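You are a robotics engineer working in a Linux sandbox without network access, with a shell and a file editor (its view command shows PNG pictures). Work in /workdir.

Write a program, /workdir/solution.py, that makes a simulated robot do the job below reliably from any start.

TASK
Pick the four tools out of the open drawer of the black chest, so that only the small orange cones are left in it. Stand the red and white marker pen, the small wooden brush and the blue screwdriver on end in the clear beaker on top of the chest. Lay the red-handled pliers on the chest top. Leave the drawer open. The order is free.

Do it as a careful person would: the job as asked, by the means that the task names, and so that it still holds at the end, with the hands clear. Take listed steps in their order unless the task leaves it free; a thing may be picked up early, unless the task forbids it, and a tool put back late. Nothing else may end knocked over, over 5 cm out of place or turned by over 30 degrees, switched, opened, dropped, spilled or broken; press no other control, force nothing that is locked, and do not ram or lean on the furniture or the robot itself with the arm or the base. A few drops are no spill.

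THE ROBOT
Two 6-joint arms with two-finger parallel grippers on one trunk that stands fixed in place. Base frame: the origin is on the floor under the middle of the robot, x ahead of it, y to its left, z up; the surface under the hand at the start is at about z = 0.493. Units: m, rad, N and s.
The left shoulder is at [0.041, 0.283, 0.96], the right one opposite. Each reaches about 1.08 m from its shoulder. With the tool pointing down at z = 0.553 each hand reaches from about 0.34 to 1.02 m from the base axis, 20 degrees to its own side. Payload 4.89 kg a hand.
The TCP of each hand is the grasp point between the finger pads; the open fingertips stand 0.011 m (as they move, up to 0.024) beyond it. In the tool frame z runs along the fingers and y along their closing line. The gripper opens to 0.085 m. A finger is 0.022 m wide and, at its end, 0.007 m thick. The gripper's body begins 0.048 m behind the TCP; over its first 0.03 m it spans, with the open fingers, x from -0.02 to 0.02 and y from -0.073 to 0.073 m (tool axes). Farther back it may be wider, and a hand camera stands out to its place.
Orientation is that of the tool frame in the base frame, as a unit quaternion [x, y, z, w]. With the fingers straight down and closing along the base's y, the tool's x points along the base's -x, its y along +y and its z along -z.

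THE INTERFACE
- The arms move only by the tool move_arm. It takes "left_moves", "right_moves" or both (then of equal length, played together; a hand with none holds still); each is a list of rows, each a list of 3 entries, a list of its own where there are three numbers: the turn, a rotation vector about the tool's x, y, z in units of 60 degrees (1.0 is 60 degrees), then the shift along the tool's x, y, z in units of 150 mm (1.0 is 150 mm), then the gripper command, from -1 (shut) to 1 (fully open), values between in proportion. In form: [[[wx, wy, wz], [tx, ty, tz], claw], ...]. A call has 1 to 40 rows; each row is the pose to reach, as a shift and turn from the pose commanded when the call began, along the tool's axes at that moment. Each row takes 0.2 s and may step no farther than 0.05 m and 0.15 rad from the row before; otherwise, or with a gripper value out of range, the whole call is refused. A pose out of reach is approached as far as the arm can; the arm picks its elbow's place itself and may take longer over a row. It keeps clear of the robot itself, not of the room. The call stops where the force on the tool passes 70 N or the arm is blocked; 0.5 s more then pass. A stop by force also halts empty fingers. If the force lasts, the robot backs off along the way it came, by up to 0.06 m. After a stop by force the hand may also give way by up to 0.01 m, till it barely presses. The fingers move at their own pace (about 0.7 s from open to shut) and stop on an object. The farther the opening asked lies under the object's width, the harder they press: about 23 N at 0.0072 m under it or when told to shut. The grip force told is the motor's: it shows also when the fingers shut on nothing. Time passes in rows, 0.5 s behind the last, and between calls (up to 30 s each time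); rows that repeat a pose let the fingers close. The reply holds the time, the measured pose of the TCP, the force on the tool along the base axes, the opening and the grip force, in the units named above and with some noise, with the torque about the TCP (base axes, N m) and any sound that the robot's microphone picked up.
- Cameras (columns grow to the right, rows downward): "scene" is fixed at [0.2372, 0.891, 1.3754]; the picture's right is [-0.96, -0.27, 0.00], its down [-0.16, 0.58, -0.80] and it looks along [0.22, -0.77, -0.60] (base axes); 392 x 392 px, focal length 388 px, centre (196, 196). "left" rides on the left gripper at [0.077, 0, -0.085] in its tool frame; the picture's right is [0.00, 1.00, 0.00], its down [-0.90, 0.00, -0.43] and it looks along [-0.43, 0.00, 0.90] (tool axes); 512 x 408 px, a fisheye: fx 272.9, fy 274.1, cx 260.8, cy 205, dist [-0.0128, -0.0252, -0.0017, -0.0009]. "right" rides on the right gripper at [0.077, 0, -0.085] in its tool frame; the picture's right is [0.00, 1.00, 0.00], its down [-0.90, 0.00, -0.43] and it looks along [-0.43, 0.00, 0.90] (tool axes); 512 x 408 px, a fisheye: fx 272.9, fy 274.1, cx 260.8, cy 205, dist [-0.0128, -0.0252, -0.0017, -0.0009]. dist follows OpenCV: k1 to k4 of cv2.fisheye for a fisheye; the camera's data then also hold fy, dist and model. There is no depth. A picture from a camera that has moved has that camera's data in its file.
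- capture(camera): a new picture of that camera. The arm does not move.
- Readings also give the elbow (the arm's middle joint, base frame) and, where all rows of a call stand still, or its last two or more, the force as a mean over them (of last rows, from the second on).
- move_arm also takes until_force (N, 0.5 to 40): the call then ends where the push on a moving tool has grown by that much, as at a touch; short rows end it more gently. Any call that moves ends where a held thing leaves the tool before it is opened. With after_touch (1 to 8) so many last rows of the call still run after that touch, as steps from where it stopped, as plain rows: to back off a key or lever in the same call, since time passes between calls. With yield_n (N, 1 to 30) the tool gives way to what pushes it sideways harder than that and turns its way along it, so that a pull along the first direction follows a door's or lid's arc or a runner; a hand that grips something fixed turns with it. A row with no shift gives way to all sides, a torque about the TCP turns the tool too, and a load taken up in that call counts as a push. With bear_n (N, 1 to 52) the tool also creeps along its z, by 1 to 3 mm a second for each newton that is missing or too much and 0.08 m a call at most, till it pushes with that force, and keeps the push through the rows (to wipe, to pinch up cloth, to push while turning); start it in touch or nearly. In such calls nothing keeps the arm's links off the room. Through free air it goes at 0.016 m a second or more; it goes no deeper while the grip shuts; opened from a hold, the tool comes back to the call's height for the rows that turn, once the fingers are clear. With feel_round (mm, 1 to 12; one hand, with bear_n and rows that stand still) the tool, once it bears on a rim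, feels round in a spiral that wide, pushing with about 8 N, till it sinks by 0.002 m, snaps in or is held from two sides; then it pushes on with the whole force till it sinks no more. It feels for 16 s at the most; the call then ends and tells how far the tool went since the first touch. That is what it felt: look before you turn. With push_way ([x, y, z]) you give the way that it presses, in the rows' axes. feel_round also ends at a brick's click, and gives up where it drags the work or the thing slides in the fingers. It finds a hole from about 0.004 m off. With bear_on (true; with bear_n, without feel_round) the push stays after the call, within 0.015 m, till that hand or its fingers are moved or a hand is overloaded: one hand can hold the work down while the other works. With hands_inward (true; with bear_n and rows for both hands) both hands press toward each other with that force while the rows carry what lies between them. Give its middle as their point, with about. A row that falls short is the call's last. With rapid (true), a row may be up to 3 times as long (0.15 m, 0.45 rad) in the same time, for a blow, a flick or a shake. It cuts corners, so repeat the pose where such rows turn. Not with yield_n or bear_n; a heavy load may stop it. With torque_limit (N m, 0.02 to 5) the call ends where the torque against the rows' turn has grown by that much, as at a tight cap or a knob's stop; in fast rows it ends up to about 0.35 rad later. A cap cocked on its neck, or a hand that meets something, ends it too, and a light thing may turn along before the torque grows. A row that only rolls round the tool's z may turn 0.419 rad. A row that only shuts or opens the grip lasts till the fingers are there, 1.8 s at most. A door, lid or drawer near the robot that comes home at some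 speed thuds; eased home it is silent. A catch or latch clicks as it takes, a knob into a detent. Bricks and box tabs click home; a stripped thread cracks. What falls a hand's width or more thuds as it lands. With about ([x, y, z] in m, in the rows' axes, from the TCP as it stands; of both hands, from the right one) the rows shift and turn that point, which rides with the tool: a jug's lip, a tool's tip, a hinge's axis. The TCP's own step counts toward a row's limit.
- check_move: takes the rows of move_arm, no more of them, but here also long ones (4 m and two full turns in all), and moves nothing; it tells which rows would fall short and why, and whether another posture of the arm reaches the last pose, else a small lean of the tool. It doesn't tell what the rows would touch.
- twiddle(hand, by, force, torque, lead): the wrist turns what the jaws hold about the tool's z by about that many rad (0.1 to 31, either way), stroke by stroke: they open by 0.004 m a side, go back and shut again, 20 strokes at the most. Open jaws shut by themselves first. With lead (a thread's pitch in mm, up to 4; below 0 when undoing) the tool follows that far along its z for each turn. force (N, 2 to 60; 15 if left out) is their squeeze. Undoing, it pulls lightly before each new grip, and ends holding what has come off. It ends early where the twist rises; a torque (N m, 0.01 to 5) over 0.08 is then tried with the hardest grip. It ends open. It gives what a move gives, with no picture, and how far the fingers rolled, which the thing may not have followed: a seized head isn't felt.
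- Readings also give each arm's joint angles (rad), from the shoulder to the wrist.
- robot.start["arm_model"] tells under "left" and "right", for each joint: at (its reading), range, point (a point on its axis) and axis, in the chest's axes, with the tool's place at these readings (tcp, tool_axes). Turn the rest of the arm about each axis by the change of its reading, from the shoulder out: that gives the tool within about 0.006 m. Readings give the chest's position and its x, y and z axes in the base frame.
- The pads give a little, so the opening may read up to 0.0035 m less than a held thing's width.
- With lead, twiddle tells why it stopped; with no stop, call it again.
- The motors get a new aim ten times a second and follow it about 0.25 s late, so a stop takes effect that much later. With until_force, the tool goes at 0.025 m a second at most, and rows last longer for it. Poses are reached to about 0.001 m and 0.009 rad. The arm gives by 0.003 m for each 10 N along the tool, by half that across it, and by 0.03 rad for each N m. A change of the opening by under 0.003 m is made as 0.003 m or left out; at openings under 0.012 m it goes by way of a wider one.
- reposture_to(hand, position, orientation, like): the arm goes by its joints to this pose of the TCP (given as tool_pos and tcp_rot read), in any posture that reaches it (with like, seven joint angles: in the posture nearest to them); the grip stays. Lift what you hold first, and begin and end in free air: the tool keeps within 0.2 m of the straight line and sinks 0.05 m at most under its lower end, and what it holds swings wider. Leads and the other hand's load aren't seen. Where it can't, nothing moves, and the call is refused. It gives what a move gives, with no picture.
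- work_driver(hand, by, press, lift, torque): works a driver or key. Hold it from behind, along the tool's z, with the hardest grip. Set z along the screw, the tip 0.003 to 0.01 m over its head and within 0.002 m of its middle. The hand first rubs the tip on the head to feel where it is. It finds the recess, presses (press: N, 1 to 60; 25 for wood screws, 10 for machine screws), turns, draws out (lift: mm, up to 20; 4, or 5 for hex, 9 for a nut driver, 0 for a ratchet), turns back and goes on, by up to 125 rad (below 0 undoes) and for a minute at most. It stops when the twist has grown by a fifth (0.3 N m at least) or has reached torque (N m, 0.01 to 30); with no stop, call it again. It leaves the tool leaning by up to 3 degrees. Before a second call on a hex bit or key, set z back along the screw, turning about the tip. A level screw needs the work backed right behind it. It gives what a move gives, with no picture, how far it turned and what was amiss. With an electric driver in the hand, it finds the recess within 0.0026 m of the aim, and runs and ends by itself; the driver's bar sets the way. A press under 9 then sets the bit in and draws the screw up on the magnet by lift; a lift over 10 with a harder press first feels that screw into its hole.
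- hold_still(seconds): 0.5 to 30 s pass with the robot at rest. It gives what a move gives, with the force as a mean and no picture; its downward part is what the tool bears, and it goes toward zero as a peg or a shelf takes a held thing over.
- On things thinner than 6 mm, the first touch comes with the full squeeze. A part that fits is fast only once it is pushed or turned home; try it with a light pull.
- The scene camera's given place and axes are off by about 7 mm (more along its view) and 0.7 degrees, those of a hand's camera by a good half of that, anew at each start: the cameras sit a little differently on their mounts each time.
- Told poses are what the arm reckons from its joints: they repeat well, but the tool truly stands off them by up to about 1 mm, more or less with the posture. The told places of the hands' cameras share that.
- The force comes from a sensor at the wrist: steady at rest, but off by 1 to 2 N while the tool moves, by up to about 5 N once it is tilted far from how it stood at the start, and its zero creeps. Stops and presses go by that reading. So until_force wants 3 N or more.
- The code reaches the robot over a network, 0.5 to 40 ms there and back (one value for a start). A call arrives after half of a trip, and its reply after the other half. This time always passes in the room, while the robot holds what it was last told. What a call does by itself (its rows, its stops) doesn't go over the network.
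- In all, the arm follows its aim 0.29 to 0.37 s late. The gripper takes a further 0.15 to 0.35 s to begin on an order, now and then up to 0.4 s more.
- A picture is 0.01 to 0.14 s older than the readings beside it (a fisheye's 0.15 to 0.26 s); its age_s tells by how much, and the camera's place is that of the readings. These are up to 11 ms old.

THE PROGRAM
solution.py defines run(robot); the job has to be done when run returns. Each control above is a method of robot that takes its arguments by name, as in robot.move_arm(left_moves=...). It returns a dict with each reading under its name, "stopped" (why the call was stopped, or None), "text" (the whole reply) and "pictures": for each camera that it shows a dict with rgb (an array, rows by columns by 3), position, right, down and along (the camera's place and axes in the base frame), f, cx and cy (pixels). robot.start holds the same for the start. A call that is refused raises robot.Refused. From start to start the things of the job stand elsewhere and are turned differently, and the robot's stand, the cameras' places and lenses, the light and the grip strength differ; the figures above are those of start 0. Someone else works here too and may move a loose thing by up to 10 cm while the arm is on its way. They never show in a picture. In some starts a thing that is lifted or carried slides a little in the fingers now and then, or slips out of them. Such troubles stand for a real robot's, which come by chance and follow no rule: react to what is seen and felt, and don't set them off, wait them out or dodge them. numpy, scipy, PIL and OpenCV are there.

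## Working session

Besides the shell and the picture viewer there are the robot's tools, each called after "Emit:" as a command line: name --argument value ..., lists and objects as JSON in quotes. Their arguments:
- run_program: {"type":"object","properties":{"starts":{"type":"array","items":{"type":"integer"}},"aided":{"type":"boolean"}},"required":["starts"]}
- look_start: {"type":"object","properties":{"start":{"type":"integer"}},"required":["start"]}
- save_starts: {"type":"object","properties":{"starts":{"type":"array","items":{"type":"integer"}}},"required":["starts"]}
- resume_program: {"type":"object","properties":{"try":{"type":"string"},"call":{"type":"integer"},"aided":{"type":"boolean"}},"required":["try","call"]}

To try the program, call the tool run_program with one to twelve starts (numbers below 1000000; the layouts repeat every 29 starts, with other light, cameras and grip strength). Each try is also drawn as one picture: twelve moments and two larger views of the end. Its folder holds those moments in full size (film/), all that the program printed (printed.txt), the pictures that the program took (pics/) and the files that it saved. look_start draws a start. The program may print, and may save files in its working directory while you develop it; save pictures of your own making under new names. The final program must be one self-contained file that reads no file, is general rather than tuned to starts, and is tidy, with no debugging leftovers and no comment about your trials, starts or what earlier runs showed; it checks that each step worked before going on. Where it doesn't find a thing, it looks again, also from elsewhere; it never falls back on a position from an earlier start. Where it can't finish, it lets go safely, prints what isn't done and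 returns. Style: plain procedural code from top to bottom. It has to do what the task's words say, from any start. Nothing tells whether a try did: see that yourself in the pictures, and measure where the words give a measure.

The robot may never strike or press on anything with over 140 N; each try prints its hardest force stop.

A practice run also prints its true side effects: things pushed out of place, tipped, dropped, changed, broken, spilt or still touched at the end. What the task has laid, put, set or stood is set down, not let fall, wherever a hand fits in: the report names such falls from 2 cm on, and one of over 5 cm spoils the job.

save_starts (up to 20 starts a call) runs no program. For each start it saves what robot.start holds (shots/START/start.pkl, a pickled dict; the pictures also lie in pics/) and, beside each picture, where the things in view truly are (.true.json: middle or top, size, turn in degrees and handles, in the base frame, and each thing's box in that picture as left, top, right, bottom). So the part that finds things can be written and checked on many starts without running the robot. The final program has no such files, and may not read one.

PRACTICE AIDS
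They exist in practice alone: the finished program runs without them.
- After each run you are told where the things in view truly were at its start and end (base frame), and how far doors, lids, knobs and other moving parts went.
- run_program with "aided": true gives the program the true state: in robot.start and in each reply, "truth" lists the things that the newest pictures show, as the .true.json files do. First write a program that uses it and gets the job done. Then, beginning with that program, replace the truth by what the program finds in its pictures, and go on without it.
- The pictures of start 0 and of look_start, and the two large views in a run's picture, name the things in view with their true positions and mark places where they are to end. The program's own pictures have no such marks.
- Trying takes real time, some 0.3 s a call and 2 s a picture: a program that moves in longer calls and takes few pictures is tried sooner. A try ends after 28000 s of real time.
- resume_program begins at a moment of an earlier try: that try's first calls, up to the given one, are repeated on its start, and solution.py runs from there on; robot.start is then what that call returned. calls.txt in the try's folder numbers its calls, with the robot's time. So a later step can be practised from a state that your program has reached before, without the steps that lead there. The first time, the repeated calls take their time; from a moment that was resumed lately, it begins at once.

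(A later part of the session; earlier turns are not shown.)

```bash
cd /workdir && sed -n 481,1060p solution.py
```

```text
def park(hand):
    if np.linalg.norm(pose_of(hand)[0] - parking(hand)[0]) > 0.02:
        travel(hand, *parking(hand))


def park_both():
    for hand in sorted(HANDS, key=lambda hand: hand != world.active):
        park(hand)


def bring(hand, place, frame, opening=None):
    park(HANDS[hand == "right"])
    world.active = hand
    travel(hand, place, frame, opening)


# ---------------------------------------------------------------- seeing

def as_picture(hand, data, opening):
    """A hand's picture with its camera, and a mask of the pixels that the hand and its load leave clear."""
    picture = Record(hand=hand, rgb=data["rgb"], dist=data["dist"], told_position=np.array(data["position"]),
                     told_axes=np.stack([data["right"], data["down"], data["along"]], 1),
                     focal=np.array([data["f"], data["fy"]]), centre=np.array([data["cx"], data["cy"]]))
    remount(picture, world.mount[hand])
    spheres, _ = hand_spheres(round(opening, 3))
    fingers = uncovered(picture, spheres[spheres[:, 2] > -0.07], 4 if world.mount[hand].any() else 12)
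    load = uncovered(picture, world.held[hand].spheres if hand in world.held else np.zeros((0, 4)), 6)
    picture.clear = np.pad((np.minimum.accumulate(fingers) & load)[3:-3, 3:-3], 3)
    return picture


def uncovered(picture, spheres, margin):
    """Which pixels lie more than a margin away from these spheres of the tool frame."""
    points = picture.told_position + (spheres[:, :3] - CAMERA_PLACE) @ CAMERA_AXES @ picture.told_axes.T
    radii = margin + 1.1 * picture.focal[0] * spheres[:, 3] / np.linalg.norm(points - picture.position, axis=1)
    mask = np.ones(picture.rgb.shape[:2], np.uint8)
    for (column, row), radius in zip(project(picture, points), radii):
        cv2.circle(mask, (int(column), int(row)), int(radius), 0, -1)
    return mask


def remount(picture, mount):
    """Apply the camera's mounting error (a shift and a turn in its own axes) to its told pose."""
    picture.position = picture.told_position + picture.told_axes @ mount[:3]
    picture.axes = picture.told_axes @ turn(mount[3:], 1.0)
    return picture


def snap(hand):
    """A picture from a hand at rest; pictures lag behind the readings."""
    world.reading = world.robot.hold_still(seconds=0.5)
    reply = world.robot.capture(camera=hand)
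    return as_picture(hand, reply["pictures"][hand], opening_of(hand))


def in_view(picture, pixels):
    cells = np.clip(pixels, 0, np.array(picture.clear.shape[::-1]) - 1).astype(int)
    return picture.clear[cells[..., 1], cells[..., 0]] > 0


def sample(image, pixels):
    return map_coordinates(image, [pixels[..., 1], pixels[..., 0]], order=1, mode="nearest")


def chest_contrast(chest, pictures, gap):
    """How well the white drawer's front, back and sides, and the black chest's ends, lie on edges in the pictures.

    Each edge is given by its points and a step from them toward the brighter side."""
    along, across = np.linspace(-0.58, 0.58, 40), np.linspace(chest[3] + 0.02, CHEST_FRONT - 0.06, 12)
    total = np.zeros(4)
    for picture in pictures:
        before_panel = picture.position[0] < chest[0] + chest[3]
        edges = [(0, [(chest[3], y, PANEL_TOP if before_panel else WALL_TOP) for y in along], (gap, 0, 0)),
                 (1, [(CHEST_FRONT + GLARE, y, OPENING_TOP) for y in along], (-gap, 0, 0))]
        for side in (-1, 1):
            step = np.array([0, side * gap, 0])
            edges += [(2, [(x, side * (DRAWER_SIDE + DRAWER_WALL), WALL_TOP) for x in across], -step),
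                      (3, [(x, side * TOP_SIDE, TOP) for x in np.linspace(CHEST_FRONT, 0.0, 12)], step),
                      (3, [(chest[3] - 0.01, side * PANEL_SIDE, PANEL_TOP)], np.outer([1, 2, 3], step))]
        for kind, points, step in edges:
            pixels = project(picture, from_chest([np.add(points, step), np.subtract(points, step)], chest))
            bright, dark = sample(picture.whiteness, pixels)
            total[kind] += (np.tanh(bright - dark) * in_view(picture, pixels).all(0)).mean()
    return total


def find_chest(pictures, guess=None):
    """The chest's x, y and yaw, and where the drawer's front panel is along the chest's x."""
    for picture in pictures:
        picture.whiteness = np.log(cv2.GaussianBlur(picture.rgb.astype(np.float32), (0, 0), 0.8).min(2) + 12)
    if guess is None:
        pulled_out = CHEST_FRONT - 0.322
        grid = [(x, y, 0.0, pulled_out) for x in np.arange(0.7, 1.3, 0.01) for y in (0.0, 0.3)]
        guess = max(grid, key=lambda chest: chest_contrast(chest, pictures, 0.012)[:2].prod()
                    * (chest_contrast(chest, pictures, 0.012)[0] > 0))
        grid = [(guess[0], y, 0.0, pulled_out) for y in np.arange(-0.3, 0.7, 0.006)]
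        guess = max(grid, key=lambda chest: chest_contrast(chest, pictures, 0.012).sum())
    for gap, weights in ((0.010, (1, 1, 1, 0.5)), (0.004, (1, 1, 1, 0))):
        simplex = np.vstack([guess, guess + np.eye(4) * gap])
        guess = minimize(lambda chest: -chest_contrast(chest, pictures, gap) @ weights, guess, method="Nelder-Mead",
                         options=dict(initial_simplex=simplex, xatol=2e-4, fatol=1e-3)).x
    return guess


def plan_view(picture, height, low, high):
    """The picture laid flat on a level plane at 1 mm a cell, rows along the chest's x; and which cells it sees."""
    local = np.stack(np.meshgrid(np.arange(low[0], high[0], CELL), np.arange(low[1], high[1], CELL), height,
                                 indexing="ij"), -1)[:, :, 0]
    pixels = project(picture, from_chest(local)).astype(np.float32)
    image = cv2.remap(picture.rgb, pixels[..., 0], pixels[..., 1], cv2.INTER_LINEAR, borderMode=cv2.BORDER_REPLICATE)
    eye = to_chest(picture.position)
    rays = local[::4, ::4] - eye + 1e-9
    hidden = np.zeros(rays.shape[:2], bool)
    for corner, far_corner in furniture()[2:]:
        a, b = (corner - eye) / rays, (far_corner - eye) / rays
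        enters, leaves = np.minimum(a, b).max(-1), np.maximum(a, b).min(-1)
        hidden |= (enters < leaves) & (leaves > 0) & (enters < 1 - 0.03 / (eye[2] - height))
    hidden = hidden.repeat(4, 0).repeat(4, 1)[:len(image), :image.shape[1]]
    return image, in_view(picture, pixels) & ~hidden


def contrast_view(picture, surface):
    """A plan view of a surface: three layers of its difference from the bare surface, and one of what is seen."""
    eye, height = to_chest(picture.position), surface + 0.005
    sight, border = 1.4 * (eye[2] - surface), 0.03 if surface == FLOOR else 0.0
    low, high = extent(surface)
    low, high = np.maximum(low - border, (-9, eye[1] - sight)), np.minimum(high + border, (9, eye[1] + sight))
    image, seen = plan_view(picture, height, low, high)
    bare = cv2.medianBlur(image, 75).astype(np.float32)
    if surface == FLOOR:
        contrast = np.clip((image - bare) / (bare + 4), -1, 0.4)
    else:
        covered = np.clip(3 * np.linalg.norm((image - bare) / (bare + 30), axis=2, keepdims=True) - 0.4, 0, 1)
        light = WHITE_LEVEL + 0.7 * (bare - bare.min(2, keepdims=True))
        contrast = covered * (np.minimum(image / light, 1.15) - TOP_LEVEL)
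        seen = seen.astype(np.uint8)
        for z in np.arange(TOP, min(STOOD_TOP, eye[2] - 0.03), 0.005):
            scale = (eye[2] - height) / (eye[2] - z)
            row, column = (eye[:2] + scale * (to_chest(world.beaker) - eye)[:2] - low) / CELL
            cv2.circle(seen, (int(column), int(row)), int(scale * (0.037 if z < BEAKER_RIM else 0.05) / CELL), 0, -1)
    layers = np.dstack([contrast @ COLOUR_AXES, np.ones_like(seen)]) * seen[..., None]
    return Record(layers=layers.astype(np.float32), image=image, low=low, eye=eye, height=height, surface=surface)


@functools.lru_cache(maxsize=None)
def pattern_of(name, surface, yaw, spread, step):
    """A thing's contrast and its shadow's on a grid of step mm, and the weight of each cell.

    The marker's red rear band counts most, since it tells which way the marker lies."""
    half = (24 if name == "cone" else 96) // step
    x, y = np.mgrid[-half:half + 1, -half:half + 1] * step
    u, v = x * np.cos(yaw) + y * np.sin(yaw), y * np.cos(yaw) - x * np.sin(yaw)
    distances = []
    for u0, v0, w0, u1, v1, w1, _ in SHAPES[name]:
        share = np.clip((u - u0) / (u1 - u0), 0, 1)
        middle = v0 + share * (v1 - v0) + splay(u * CELL, v0, spread) / CELL
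        aside = np.abs(v - middle) - (w0 + share * (w1 - w0)) / 2
        distances.append(np.maximum(aside, np.maximum(u0 - u, u - u1)))
    outside = np.maximum(np.min(distances, 0), 0)
    bare = 1.0 if surface == FLOOR else TOP_LEVEL
    contrast = np.dstack([-9 * max(bare, 0) * THICKNESS[name] * np.exp(-outside / 6) * (outside < 6)] * 3)
    for strip, distance in zip(SHAPES[name], distances):
        contrast += np.clip(0.5 - distance / 2, 0, 1)[..., None] * (np.array(strip[6]) - bare - contrast)
    weight = (outside < 6) * (np.interp(u, (-58, -54), (2.5, 0.28)) if name == "marker" else 1)
    return (contrast @ COLOUR_AXES).astype(np.float32), weight.astype(np.float32), u, v


def rough_matches(name, view, count):
    """The best few (row, column, yaw, spread) at which a thing's pattern fits a contrast view."""
    step = 3
    layers = cv2.GaussianBlur(view.layers, (0, 0), 1.0)[::step, ::step]
    rows, columns = layers.shape[:2]
    half = len(pattern_of(name, view.surface, 0.0, 0.0, step)[0]) // 2
    size = [fft.next_fast_len(n + 2 * half, True) for n in (rows, columns)]
    spectra = fft.rfft2([*layers.transpose(2, 0, 1), (layers[..., :3] ** 2).sum(2)], size)
    yaws = np.radians(np.arange(0, 90, 22.5) if name == "cone" else np.arange(0, 360, 6))
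    variants = list(itertools.product(yaws, (0.0, 0.1, 0.2) if name == "pliers" else (0.0,)))
    scores = []
    for variant in variants:
        pattern, weight, _, _ = pattern_of(name, view.surface, *variant, step)
        own = (pattern ** 2).sum(2) * weight
        kernels = np.float32([*pattern.transpose(2, 0, 1) * weight, 0.6 * own, weight])[:, ::-1, ::-1]
        products = spectra * fft.rfft2(kernels, size)
        sums = fft.irfft2([products[:3].sum(0), products[3:].sum(0)], size)[:, half:half + rows, half:half + columns]
        scores.append(2 * sums[0] / (sums[1] + 0.4 * own.sum()))
    best, which = np.max(scores, 0), np.argmax(scores, 0)
    matches = []
    while len(matches) < count and best.max() > 0.35:
        row, column = np.unravel_index(best.argmax(), best.shape)
        matches.append((row * step, column * step, *variants[which[row, column]]))
        cv2.circle(best, (int(column), int(row)), 30 // step, 0, -1)
    return matches


def grooves(view, row, column, yaw):
    """How strongly the grooves near the screwdriver's tip show if it lies at this cell and yaw."""
    cells = np.array([[row], [column]]) + np.outer(heading(yaw)[:2], np.arange(13, 38))
    return np.abs(np.diff(np.log(map_coordinates(view.image[..., 2], cells, float, order=1) + 10), 2)).mean()


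def fine_match(name, view, guess):
    """Fit a thing's pattern closely, either way round.

    The score is 1 for a perfect likeness; the partial score leaves out what is not in view."""
    pattern, weight, u, v = pattern_of(name, view.surface, 0.0, 0.0, 1)
    u, v, pattern, weight = u[weight > 0][None], v[weight > 0][None], pattern[weight > 0], weight[weight > 0]
    own = (pattern ** 2).sum(1) * weight

    def likeness(pose):
        row, column, yaw, spread = pose / scale
        aside = v + splay(u * CELL, v, spread * (name == "pliers")) / CELL
        there = cv2.remap(view.layers, np.float32(column + u * np.sin(yaw) + aside * np.cos(yaw)),
                          np.float32(row + u * np.cos(yaw) - aside * np.sin(yaw)), cv2.INTER_LINEAR)[0]
        contrast, seen = there[:, :3], there[:, 3]
        common, energy = 2 * weight @ (contrast * pattern).sum(1), weight @ (contrast ** 2).sum(1)
        return common / (energy + own.sum()) - 0.01 * abs(spread), common / (energy + own @ seen + 1e-3), seen.mean()

    scale = np.array([1, 1, 50, 80])
    firsts = [guess * scale]
    if name in COLOURED_MIDDLE:
        shift = 2 * COLOURED_MIDDLE[name] * heading(guess[2])
        firsts.append((guess + np.array([shift[0], shift[1], np.pi, 0.0])) * scale)
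    fits = [minimize(lambda pose: -likeness(pose)[0], first, method="Nelder-Mead",
                     options=dict(initial_simplex=np.vstack([first, first + 2 * np.eye(4)]), xatol=0.05))
            for first in firsts]
    best = fits[0].x if fits[0].fun < fits[-1].fun + 0.03 else fits[-1].x
    score, partial, seen = likeness(best)
    if name == "screwdriver":
        one, other = [grooves(view, *(fit.x / scale)[:3]) for fit in fits]
        best = fits[0].x if one > 2 * other else fits[1].x if other > 2 * one else best
    row, column, yaw, spread = best / scale
    ray = np.array([view.low[0] + row * CELL, view.low[1] + column * CELL, view.height]) - view.eye
    place = from_chest(view.eye + ray * (view.surface + THICKNESS[name] / 2 - view.eye[2]) / ray[2])
    spread = np.clip(spread, 0.0, PLIERS_SPREAD) * (name == "pliers")
    return Record(name=name, place=place, yaw=yaw + world.chest[2], spread=spread, surface=view.surface,
                  score=score, partial=partial, seen=seen, steepness=-unit(ray)[2])


def refit(view, thing):
    cell = (to_chest(thing.place)[:2] - view.low) / CELL
    return fine_match(thing.name, view, (*cell, thing.yaw - world.chest[2], thing.spread))


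def displacement(thing, before):
    ends = [(-0.06, 0.0), (0.06, 0.0)]
    return np.linalg.norm(lay_out(thing, ends) - lay_out(before, ends), axis=1).max()


def overlap(one, other):
    discs, others = outline(one.name), outline(other.name)
    apart = np.linalg.norm(lay_out(one, discs)[:, None] - lay_out(other, others), axis=2)
    return (apart < discs[:, 2, None] + others[:, 2] - 0.005).sum() > 2


def overhangs(thing):
    return thing.surface == TOP and to_chest(lay_out(thing, outline(thing.name)))[:, 0].min() < extent(TOP)[0, 0]


def spot(view, expected=None):
    """The tools and cones that lie in a contrast view.

    A tool may be partly hidden where it is expected, and where it overhangs the front edge of the chest top."""
    candidates = [fine_match(name, view, guess) for name in SHAPES if name not in world.done
                  for guess in rough_matches(name, view, 8 if name == "cone" else 3)]
    candidates = [thing for thing in candidates if thing.seen > (0.5 if overhangs(thing) else 0.8)]
    for thing in filter(overhangs, candidates):
        thing.score = max(thing.score, thing.partial - 0.01)
    if expected:
        thing = refit(view, expected)
        if thing.seen > (0.45 if overhangs(thing) else 0.7) and displacement(thing, expected) < 0.012:
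            thing.score = thing.partial + 0.05
            candidates.append(thing)
    settled = world.cones + [world.lying[name] for name in world.done if name in world.lying]
    things = []
    for thing in sorted(candidates, key=lambda thing: 0.15 * (thing.name == "cone") - thing.score):
< truncated lines 277-300 >
... * i:8 + 2 * i], cones[i].place[2]]) - pixel
                  for picture, i, pixel in sightings]
        return np.concatenate(errors + [values[:6] / np.repeat([0.006, 0.01], 3), (values - first)[6:] / 0.05])

    fit = least_squares(misfit, first, loss="soft_l1", f_scale=0.5, x_scale=0.003)
    error = np.median(np.abs(misfit(fit.x)[:2 * len(sightings)]))
    return Record(mount=fit.x[:6], places=fit.x[6:].reshape(-1, 2), error=error)


def rim_scores(picture, low, high):
    """For each place on the chest top, how much a thin ring at the height of the beaker's rim stands out."""
    border = int(BEAKER_RADIUS / CELL) + 2
    image, seen = plan_view(picture, BEAKER_RIM, low - border * CELL, high + border * CELL)
    width = max(0.0011, 1.1 * np.linalg.norm(from_chest([*(low + high) / 2, BEAKER_RIM]) - picture.position)
                / picture.focal[0]) / CELL
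    image = cv2.GaussianBlur(np.log(image.astype(np.float32) + 20), (0, 0), width)
    xx, xy, yy = [cv2.Sobel(image, -1, dx, dy) * seen[..., None] * width ** 2 for dx, dy in ((0, 2), (1, 1), (2, 0))]
    rows, columns = image.shape[0] - 2 * border, image.shape[1] - 2 * border
    total = np.zeros((rows, columns), np.float32)
    angles = np.linspace(0, np.pi, 32, endpoint=False)
    for angle in angles:
        c, s = float(np.cos(angle)), float(np.sin(angle))
        across, along = c * c * xx + 2 * c * s * xy + s * s * yy, s * s * xx - 2 * c * s * xy + c * c * yy
        ridge = np.tanh((np.abs(across) - 1.5 * np.abs(along)).mean(2) / 0.15)
        for side in (-BEAKER_RADIUS / CELL, BEAKER_RADIUS / CELL):
            shift = np.float32([[1, 0, -border - side * s], [0, 1, -border - side * c]])
            total += cv2.warpAffine(ridge, shift, (columns, rows))
    return total / (2 * len(angles))


def body_scores(picture, low, high):
    """For each place on the chest top, how much the outline of a pale upright cylinder stands out."""
    centres = from_chest(np.stack(np.meshgrid(np.arange(low[0], high[0], 2 * CELL),
                                              np.arange(low[1], high[1], 2 * CELL), 0.0, indexing="ij"), -1))
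    away = centres - picture.position
    flank = np.repeat(np.arccos(-np.minimum(BEAKER_RADIUS / np.hypot(away[..., 0], away[..., 1]), 0.9)), 6, 2)
    arc = np.linspace(-1, 1, 5) + 0 * flank[..., :1]
    outward = heading(np.arctan2(away[..., 1], away[..., 0]) + np.concatenate([flank, -flank, arc + np.pi, arc], 2))
    heights = np.concatenate([np.linspace(TOP + 0.006, BEAKER_RIM - 0.018, 6)] * 2 + [[TOP] * 5, [BEAKER_RIM] * 5])
    red = np.log(cv2.GaussianBlur(picture.rgb[..., 0].astype(np.float32), (0, 0), 0.8) + 20)
    inside, outside = [project(picture, centres + radius * outward + np.outer(heights, UP)) for radius in (0.03, 0.037)]
    seen = in_view(picture, inside) & in_view(picture, outside)
    steps = np.tanh((sample(red, inside) - sample(red, outside)) / 0.15) * seen
    return (steps.sum(2) / np.maximum(seen.sum(2), 0.7 * len(heights))).astype(np.float32)


def spot_beaker(picture, middle, reach):
    """The middle of the beaker's rim within reach of a place, its score, and the best score elsewhere."""
    middle, (low, high) = to_chest(middle)[:2], extent(TOP)
    low, high = np.maximum(middle - reach, low + 0.015), np.minimum(middle + reach, high)
    scores = 0.5 * cv2.GaussianBlur(rim_scores(picture, low, high), (0, 0), 0.7)
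    scores += 0.3 * cv2.resize(body_scores(picture, low, high), scores.shape[::-1])
    row, column = np.unravel_index(scores.argmax(), scores.shape)
    best = scores[row, column]
    cv2.circle(scores, (int(column), int(row)), 20, 0, -1)
    return from_chest([low[0] + row * CELL, low[1] + column * CELL, BEAKER_RIM]), best, scores.max()


def log_colours(picture):
    return np.log(cv2.GaussianBlur(picture.rgb.astype(np.float32), (0, 0), 0.8) + 10)


def spot_standing(picture, name):
    """How much a line of a rod's tint stands out in the beaker, and the side toward which it leans."""
    first, last, (red, yellow) = TINTS[name]
    tints = -np.diff(log_colours(picture))
    likeness = (tints @ [red, yellow] - 1.5 * np.abs(tints @ [yellow, -red])) / (red ** 2 + yellow ** 2)
    grid = np.arange(-0.028, 0.029, 0.004)
    feet = [(x, y, BEAKER_BOTTOM) for x in grid for y in grid if np.hypot(x, y) < 0.029]
    feet, sides, ends = map(np.array, zip(*itertools.product(feet, np.radians(np.arange(0, 360, 5)), (1, -1))))
    ways = unit((BEAKER_BORE - THICKNESS[name] / 2) * heading(sides) + BEAKER_RIM * UP - feet)[:, None]
    lengths = (68 + np.outer(ends, np.linspace(first, last, 12))) / 1000
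    points = world.beaker * [1, 1, 0] + feet[:, None] + ways * lengths[..., None]
    across = unit(np.cross(ways, points - picture.position)) * (THICKNESS[name] / 2 + 0.004)
    pixels = project(picture, [points, points + across, points - across])
    middle, left, right = sample(np.clip(likeness, 0, 1.3), pixels)
    scores = (np.minimum(middle - np.maximum(left, right), 0.5) * in_view(picture, pixels[0])).mean(1)
    return scores.max(), sides[scores.argmax()]


def spot_held(picture, grip):
    """How far a held rod has slid outward and swung about the pinch, by the edges between its colours."""
    slid, swung = [grid.ravel() for grid in np.meshgrid(np.arange(-0.02, 0.02, 0.0005), np.arange(-0.07, 0.31, 0.01))]
    ways = np.stack([np.cos(grip.pitch + swung), 0 * swung, np.sin(grip.pitch + swung)], 1)[:, None, None]
    spots = np.add.outer(COLOUR_EDGES[grip.name], [-4, -2.5, -1, 1, 2.5, 4]) / 1000
    points = grip.contact + ways * np.add.outer(slid, grip.facing * (spots - grip.spot))[..., None]
    points += np.cross([0, 1, 0], ways) * 0.4 * THICKNESS[grip.name]
    place, frame = pose_of(grip.hand)
    pixels = project(picture, [place + (points + [0, y, 0]) @ frame.T for y in (-0.0015, 0.0, 0.0015)])
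    colours = np.stack([sample(layer, pixels) for layer in log_colours(picture).transpose(2, 0, 1)], -1)
    steps = np.linalg.norm((colours[..., :3, :] - colours[..., 3:, :]).mean(-2) @ COLOUR_AXES, axis=-1).max(0)
    best = np.argmax(np.tanh(steps).sum(1) - 15 * np.abs(slid) - 0.85 * np.abs(swung))
    return slid[best], swung[best]


# ---------------------------------------------------------------- looking around

def look(hand, target, yaws, pitches, distances):
    """A picture of the target from the first of these viewpoints that the hand can take, or None.

    A hand that holds a tool looks past it on one side."""
    opening, load = bulk_of(hand)
    sides = (0.0,) if load is None else (0.22, -0.22)
    options = list(itertools.product(pitches, yaws, distances, sides))
    frames = np.array([orient(yaw, np.radians(pitch)) for pitch, yaw, _, _ in options])
    places = np.array([target - frame @ (CAMERA_PLACE + distance * unit([-0.11, side, 0.99]))
                       for frame, (_, _, distance, side) in zip(frames, options)])
    free = np.flatnonzero(clearance(hand, places, frames, FULL_OPENING if load is None else opening, load=load) > 0.02)
    if len(free) == 0:
        return None
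    bring(hand, places[free[0]], frames[free[0]], FULL_OPENING if load is None else None)
    return snap(hand)


def nearest_hand(target):
    return min(HANDS, key=lambda hand: abs(target[1] - world.base[hand][1]) - 0.3 * (hand == world.active))


def look_at(target, distance, hand=None):
    """A picture of a place in the drawer or on the chest top, from as steep a viewpoint as there is."""
    pitches = (0, -10, 10, -20, 20) if target[2] < OPENING_TOP else (-10, -25, -35, -45, -55)
    return look(hand or nearest_hand(target), target, np.pi + np.array([0.0, -0.4, 0.4]), pitches,
                (distance, distance + 0.06, distance + 0.12))


def trust(thing):
    return thing.score + 0.5 * thing.seen + 0.5 * thing.steepness


def follow_cones(view):
    """Check the known cones against a view; where they have all shifted, so has the drawer."""
    fits = [refit(view, cone) for cone in world.cones]
    plain = [(cone, fit) for cone, fit in zip(world.cones, fits) if fit.seen > 0.99 and fit.steepness > 0.85]
    shifts = [(fit.place - cone.place) @ heading(world.chest[2]) for cone, fit in plain if fit.score > 0.7]
    if len(shifts) > 3 and abs(np.median(shifts)) > 0.004:
        world.chest[3] += np.median(shifts)
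        for thing in world.cones + [thing for thing in world.lying.values() if thing.surface == FLOOR]:
            thing.place += np.median(shifts) * heading(world.chest[2])
    for cone, fit in plain:
        cone.score = fit.score
        if fit.score > LEAST_SCORE[FLOOR]["cone"] and np.linalg.norm(fit.place - cone.place) > 0.008:
            cone.place = fit.place


def note(picture, surface=FLOOR, expected=None):
    """Bring the lists of cones and lying tools up to date from a picture of a surface."""
    view = contrast_view(picture, surface)
    if surface == FLOOR and world.calibrated:
        follow_cones(view)
    things = spot(view, expected)
    for thing in things:
        known = world.lying.get(thing.name)
        if thing.name == "cone":
            is_new = all(np.linalg.norm(thing.place - cone.place) > 0.025 for cone in world.cones)
            if is_new and thing.seen > 0.99 and surface == FLOOR:
                world.cones = [cone for cone in world.cones if cone.score > 0.55] + [thing]
        elif known is None or (known.surface == surface
                               and trust(thing) > trust(known) - 0.15 * (displacement(thing, known) > 0.02)):
            world.lying[thing.name] = thing


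def drawer_overviews():
    return [from_chest([np.mean(drawer_span()), y, FLOOR]) for y in (-0.3, 0.1)]


def calibrate(hand, overview):
    """Find the cones, and from several views of them the mounting error of the hand's camera.

    Returns the first picture, which shows the hand's part of the drawer."""
    pictures = []
    for target in [overview] + [from_chest([np.mean(drawer_span()), y, FLOOR]) for y in (-0.2, -0.4, 0.0, 0.3)]:
        pictures += filter(None, [look(hand, target, [np.pi], [5, -5, -15], [0.42, 0.36])])
        if pictures and len(world.cones) < 4:
            note(pictures[-1])
        if pictures and len(world.cones) >= 4:
            break
    else:
        raise Trouble("the cones are not to be seen")
    middle = np.mean([cone.place for cone in world.cones], 0)
    side = 1 if hand == "right" else -1
    views = [([np.pi / 2], [5 * side, -10, -20], [0.22, 0.26]), ([-0.2 * side, -0.5 * side], [5], [0.3]),
             ([-np.pi / 2], [25, 15], [0.22, 0.26]), ([np.pi], [0], [0.2, 0.24]),
             ([2.4], [10, 0], [0.2, 0.26]), ([-2.4], [10, 0], [0.2, 0.26]), ([np.pi], [15], [0.3])]
    for count, view in enumerate(views):
        pictures += filter(None, [look(hand, middle, *view)])
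        fit = fit_mount(pictures, world.cones) if count >= 3 else None
        if fit and fit.error < 0.6:
            world.mount[hand] = fit.mount
            for cone, place in zip(world.cones, fit.places):
                cone.place[:2] = place
            return pictures[0]
    raise Trouble(f"the {hand} camera could not be calibrated")


def sight_beaker(picture, reach, least=0.25):
    """Whether a picture from close by shows the beaker within reach of where it was; notes its place."""
    place, score, next_best = spot_beaker(picture, world.beaker, reach)
    if score < max(least, 1.25 * next_best):
        return False
    world.beaker = place
    return True


def find_beaker(hand):
    """Look over the chest top for the beaker, and make sure of it from close by. Returns the close picture."""
    stops = [from_chest([-0.02, y, BEAKER_RIM - 0.04]) for y in (-0.4, -0.25, -0.52, -0.1, 0.1)]
    if world.beaker is not None:
        stops.insert(0, world.beaker - 0.04 * UP)
    for stop in stops:
        overview = look(hand, stop, [np.pi], [-25, -35, -45], [0.4])
        if overview is None:
            continue
        place, score, _ = spot_beaker(overview, stop, 0.24)
        if score > 0.22:
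            world.beaker = place
            close = look_at(place - 0.02 * UP, 0.32 if hand in world.held else 0.24, hand)
            if close and sight_beaker(close, 0.04):
                return close
    raise Trouble("the beaker is not to be seen")


def seen_standing(picture, name, least):
    """Whether a picture from the side shows a rod standing in the beaker; notes where it leans if that is unknown."""
    score, side = spot_standing(picture, name)
    if score > least:
        world.stood.setdefault(name, side)
    return score > least


def find_standing(name):
    """Whether a rod is seen to stand in the beaker, from one side or another."""
    for bearing in (0.0, 0.5, -0.5):
        picture = look(nearest_hand(world.beaker), world.beaker - 0.02 * UP, [np.pi + bearing], (-55, -45), (0.25, 0.3))
        if picture and sight_beaker(picture, 0.12, 0.2) and seen_standing(picture, name, 0.3):
            return True
    return False


def lose(name, place):
    world.lying.pop(name, None)
    world.last_seen[name] = place


def search_views(last):
    """Targets and distances: first under a place, then over the drawer and the chest top, from high and from close."""
    lane = np.mean(drawer_span())
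    high = drawer_overviews() + [from_chest([-0.1, y, TOP]) for y in (-0.4, -0.05, 0.3)]
    close = [from_chest([lane + x, y, FLOOR]) for y in (-0.45, -0.2, 0.05, 0.3, 0.48) for x in (-0.08, 0.08)]
    close += [from_chest([x, y, TOP]) for y in (-0.52, -0.32, -0.1) for x in (-0.18, 0.06)]
    views = [(target, 0.4) for target in high] + [(target, 0.25) for target in close]
    if last is None:
        return views
    surface = TOP if last[2] > TOP and to_chest(last)[0] > extent(TOP)[0, 0] else FLOOR
    below = from_chest([*np.clip(to_chest(last)[:2], *(extent(surface) + [[0.05], [-0.05]])), surface])
    return [(below, 0.27)] + sorted(views, key=lambda view: np.linalg.norm(view[0] - below) - 2 * view[1])


def look_for(name, views):
    """Whether one of the views shows the tool lying somewhere, other than where close looks keep missing it."""
    for target, distance in views:
        picture = look_at(target, distance)
        if picture:
            note(picture, FLOOR if target[2] < OPENING_TOP else TOP)
        thing = world.lying.get(name)
        if thing and sum(np.linalg.norm(thing.place - other.place) < 0.02 for other in world.doubted) < 3:
            return True
        world.lying.pop(name, None)
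    return False


def search(name):
    """Look for a tool everywhere. A rod that was lost over the beaker may have fallen into it."""
    last = world.last_seen.get(name)
    views = search_views(last)
    if look_for(name, views[:5]):
        return
    if name in TINTS and last is not None and np.linalg.norm((last - world.beaker)[:2]) < 0.1 and find_standing(name):
        world.done.add(name)
    elif not look_for(name, views[5:]):
        world.tries[name] += 10
        world.doubted = []
```

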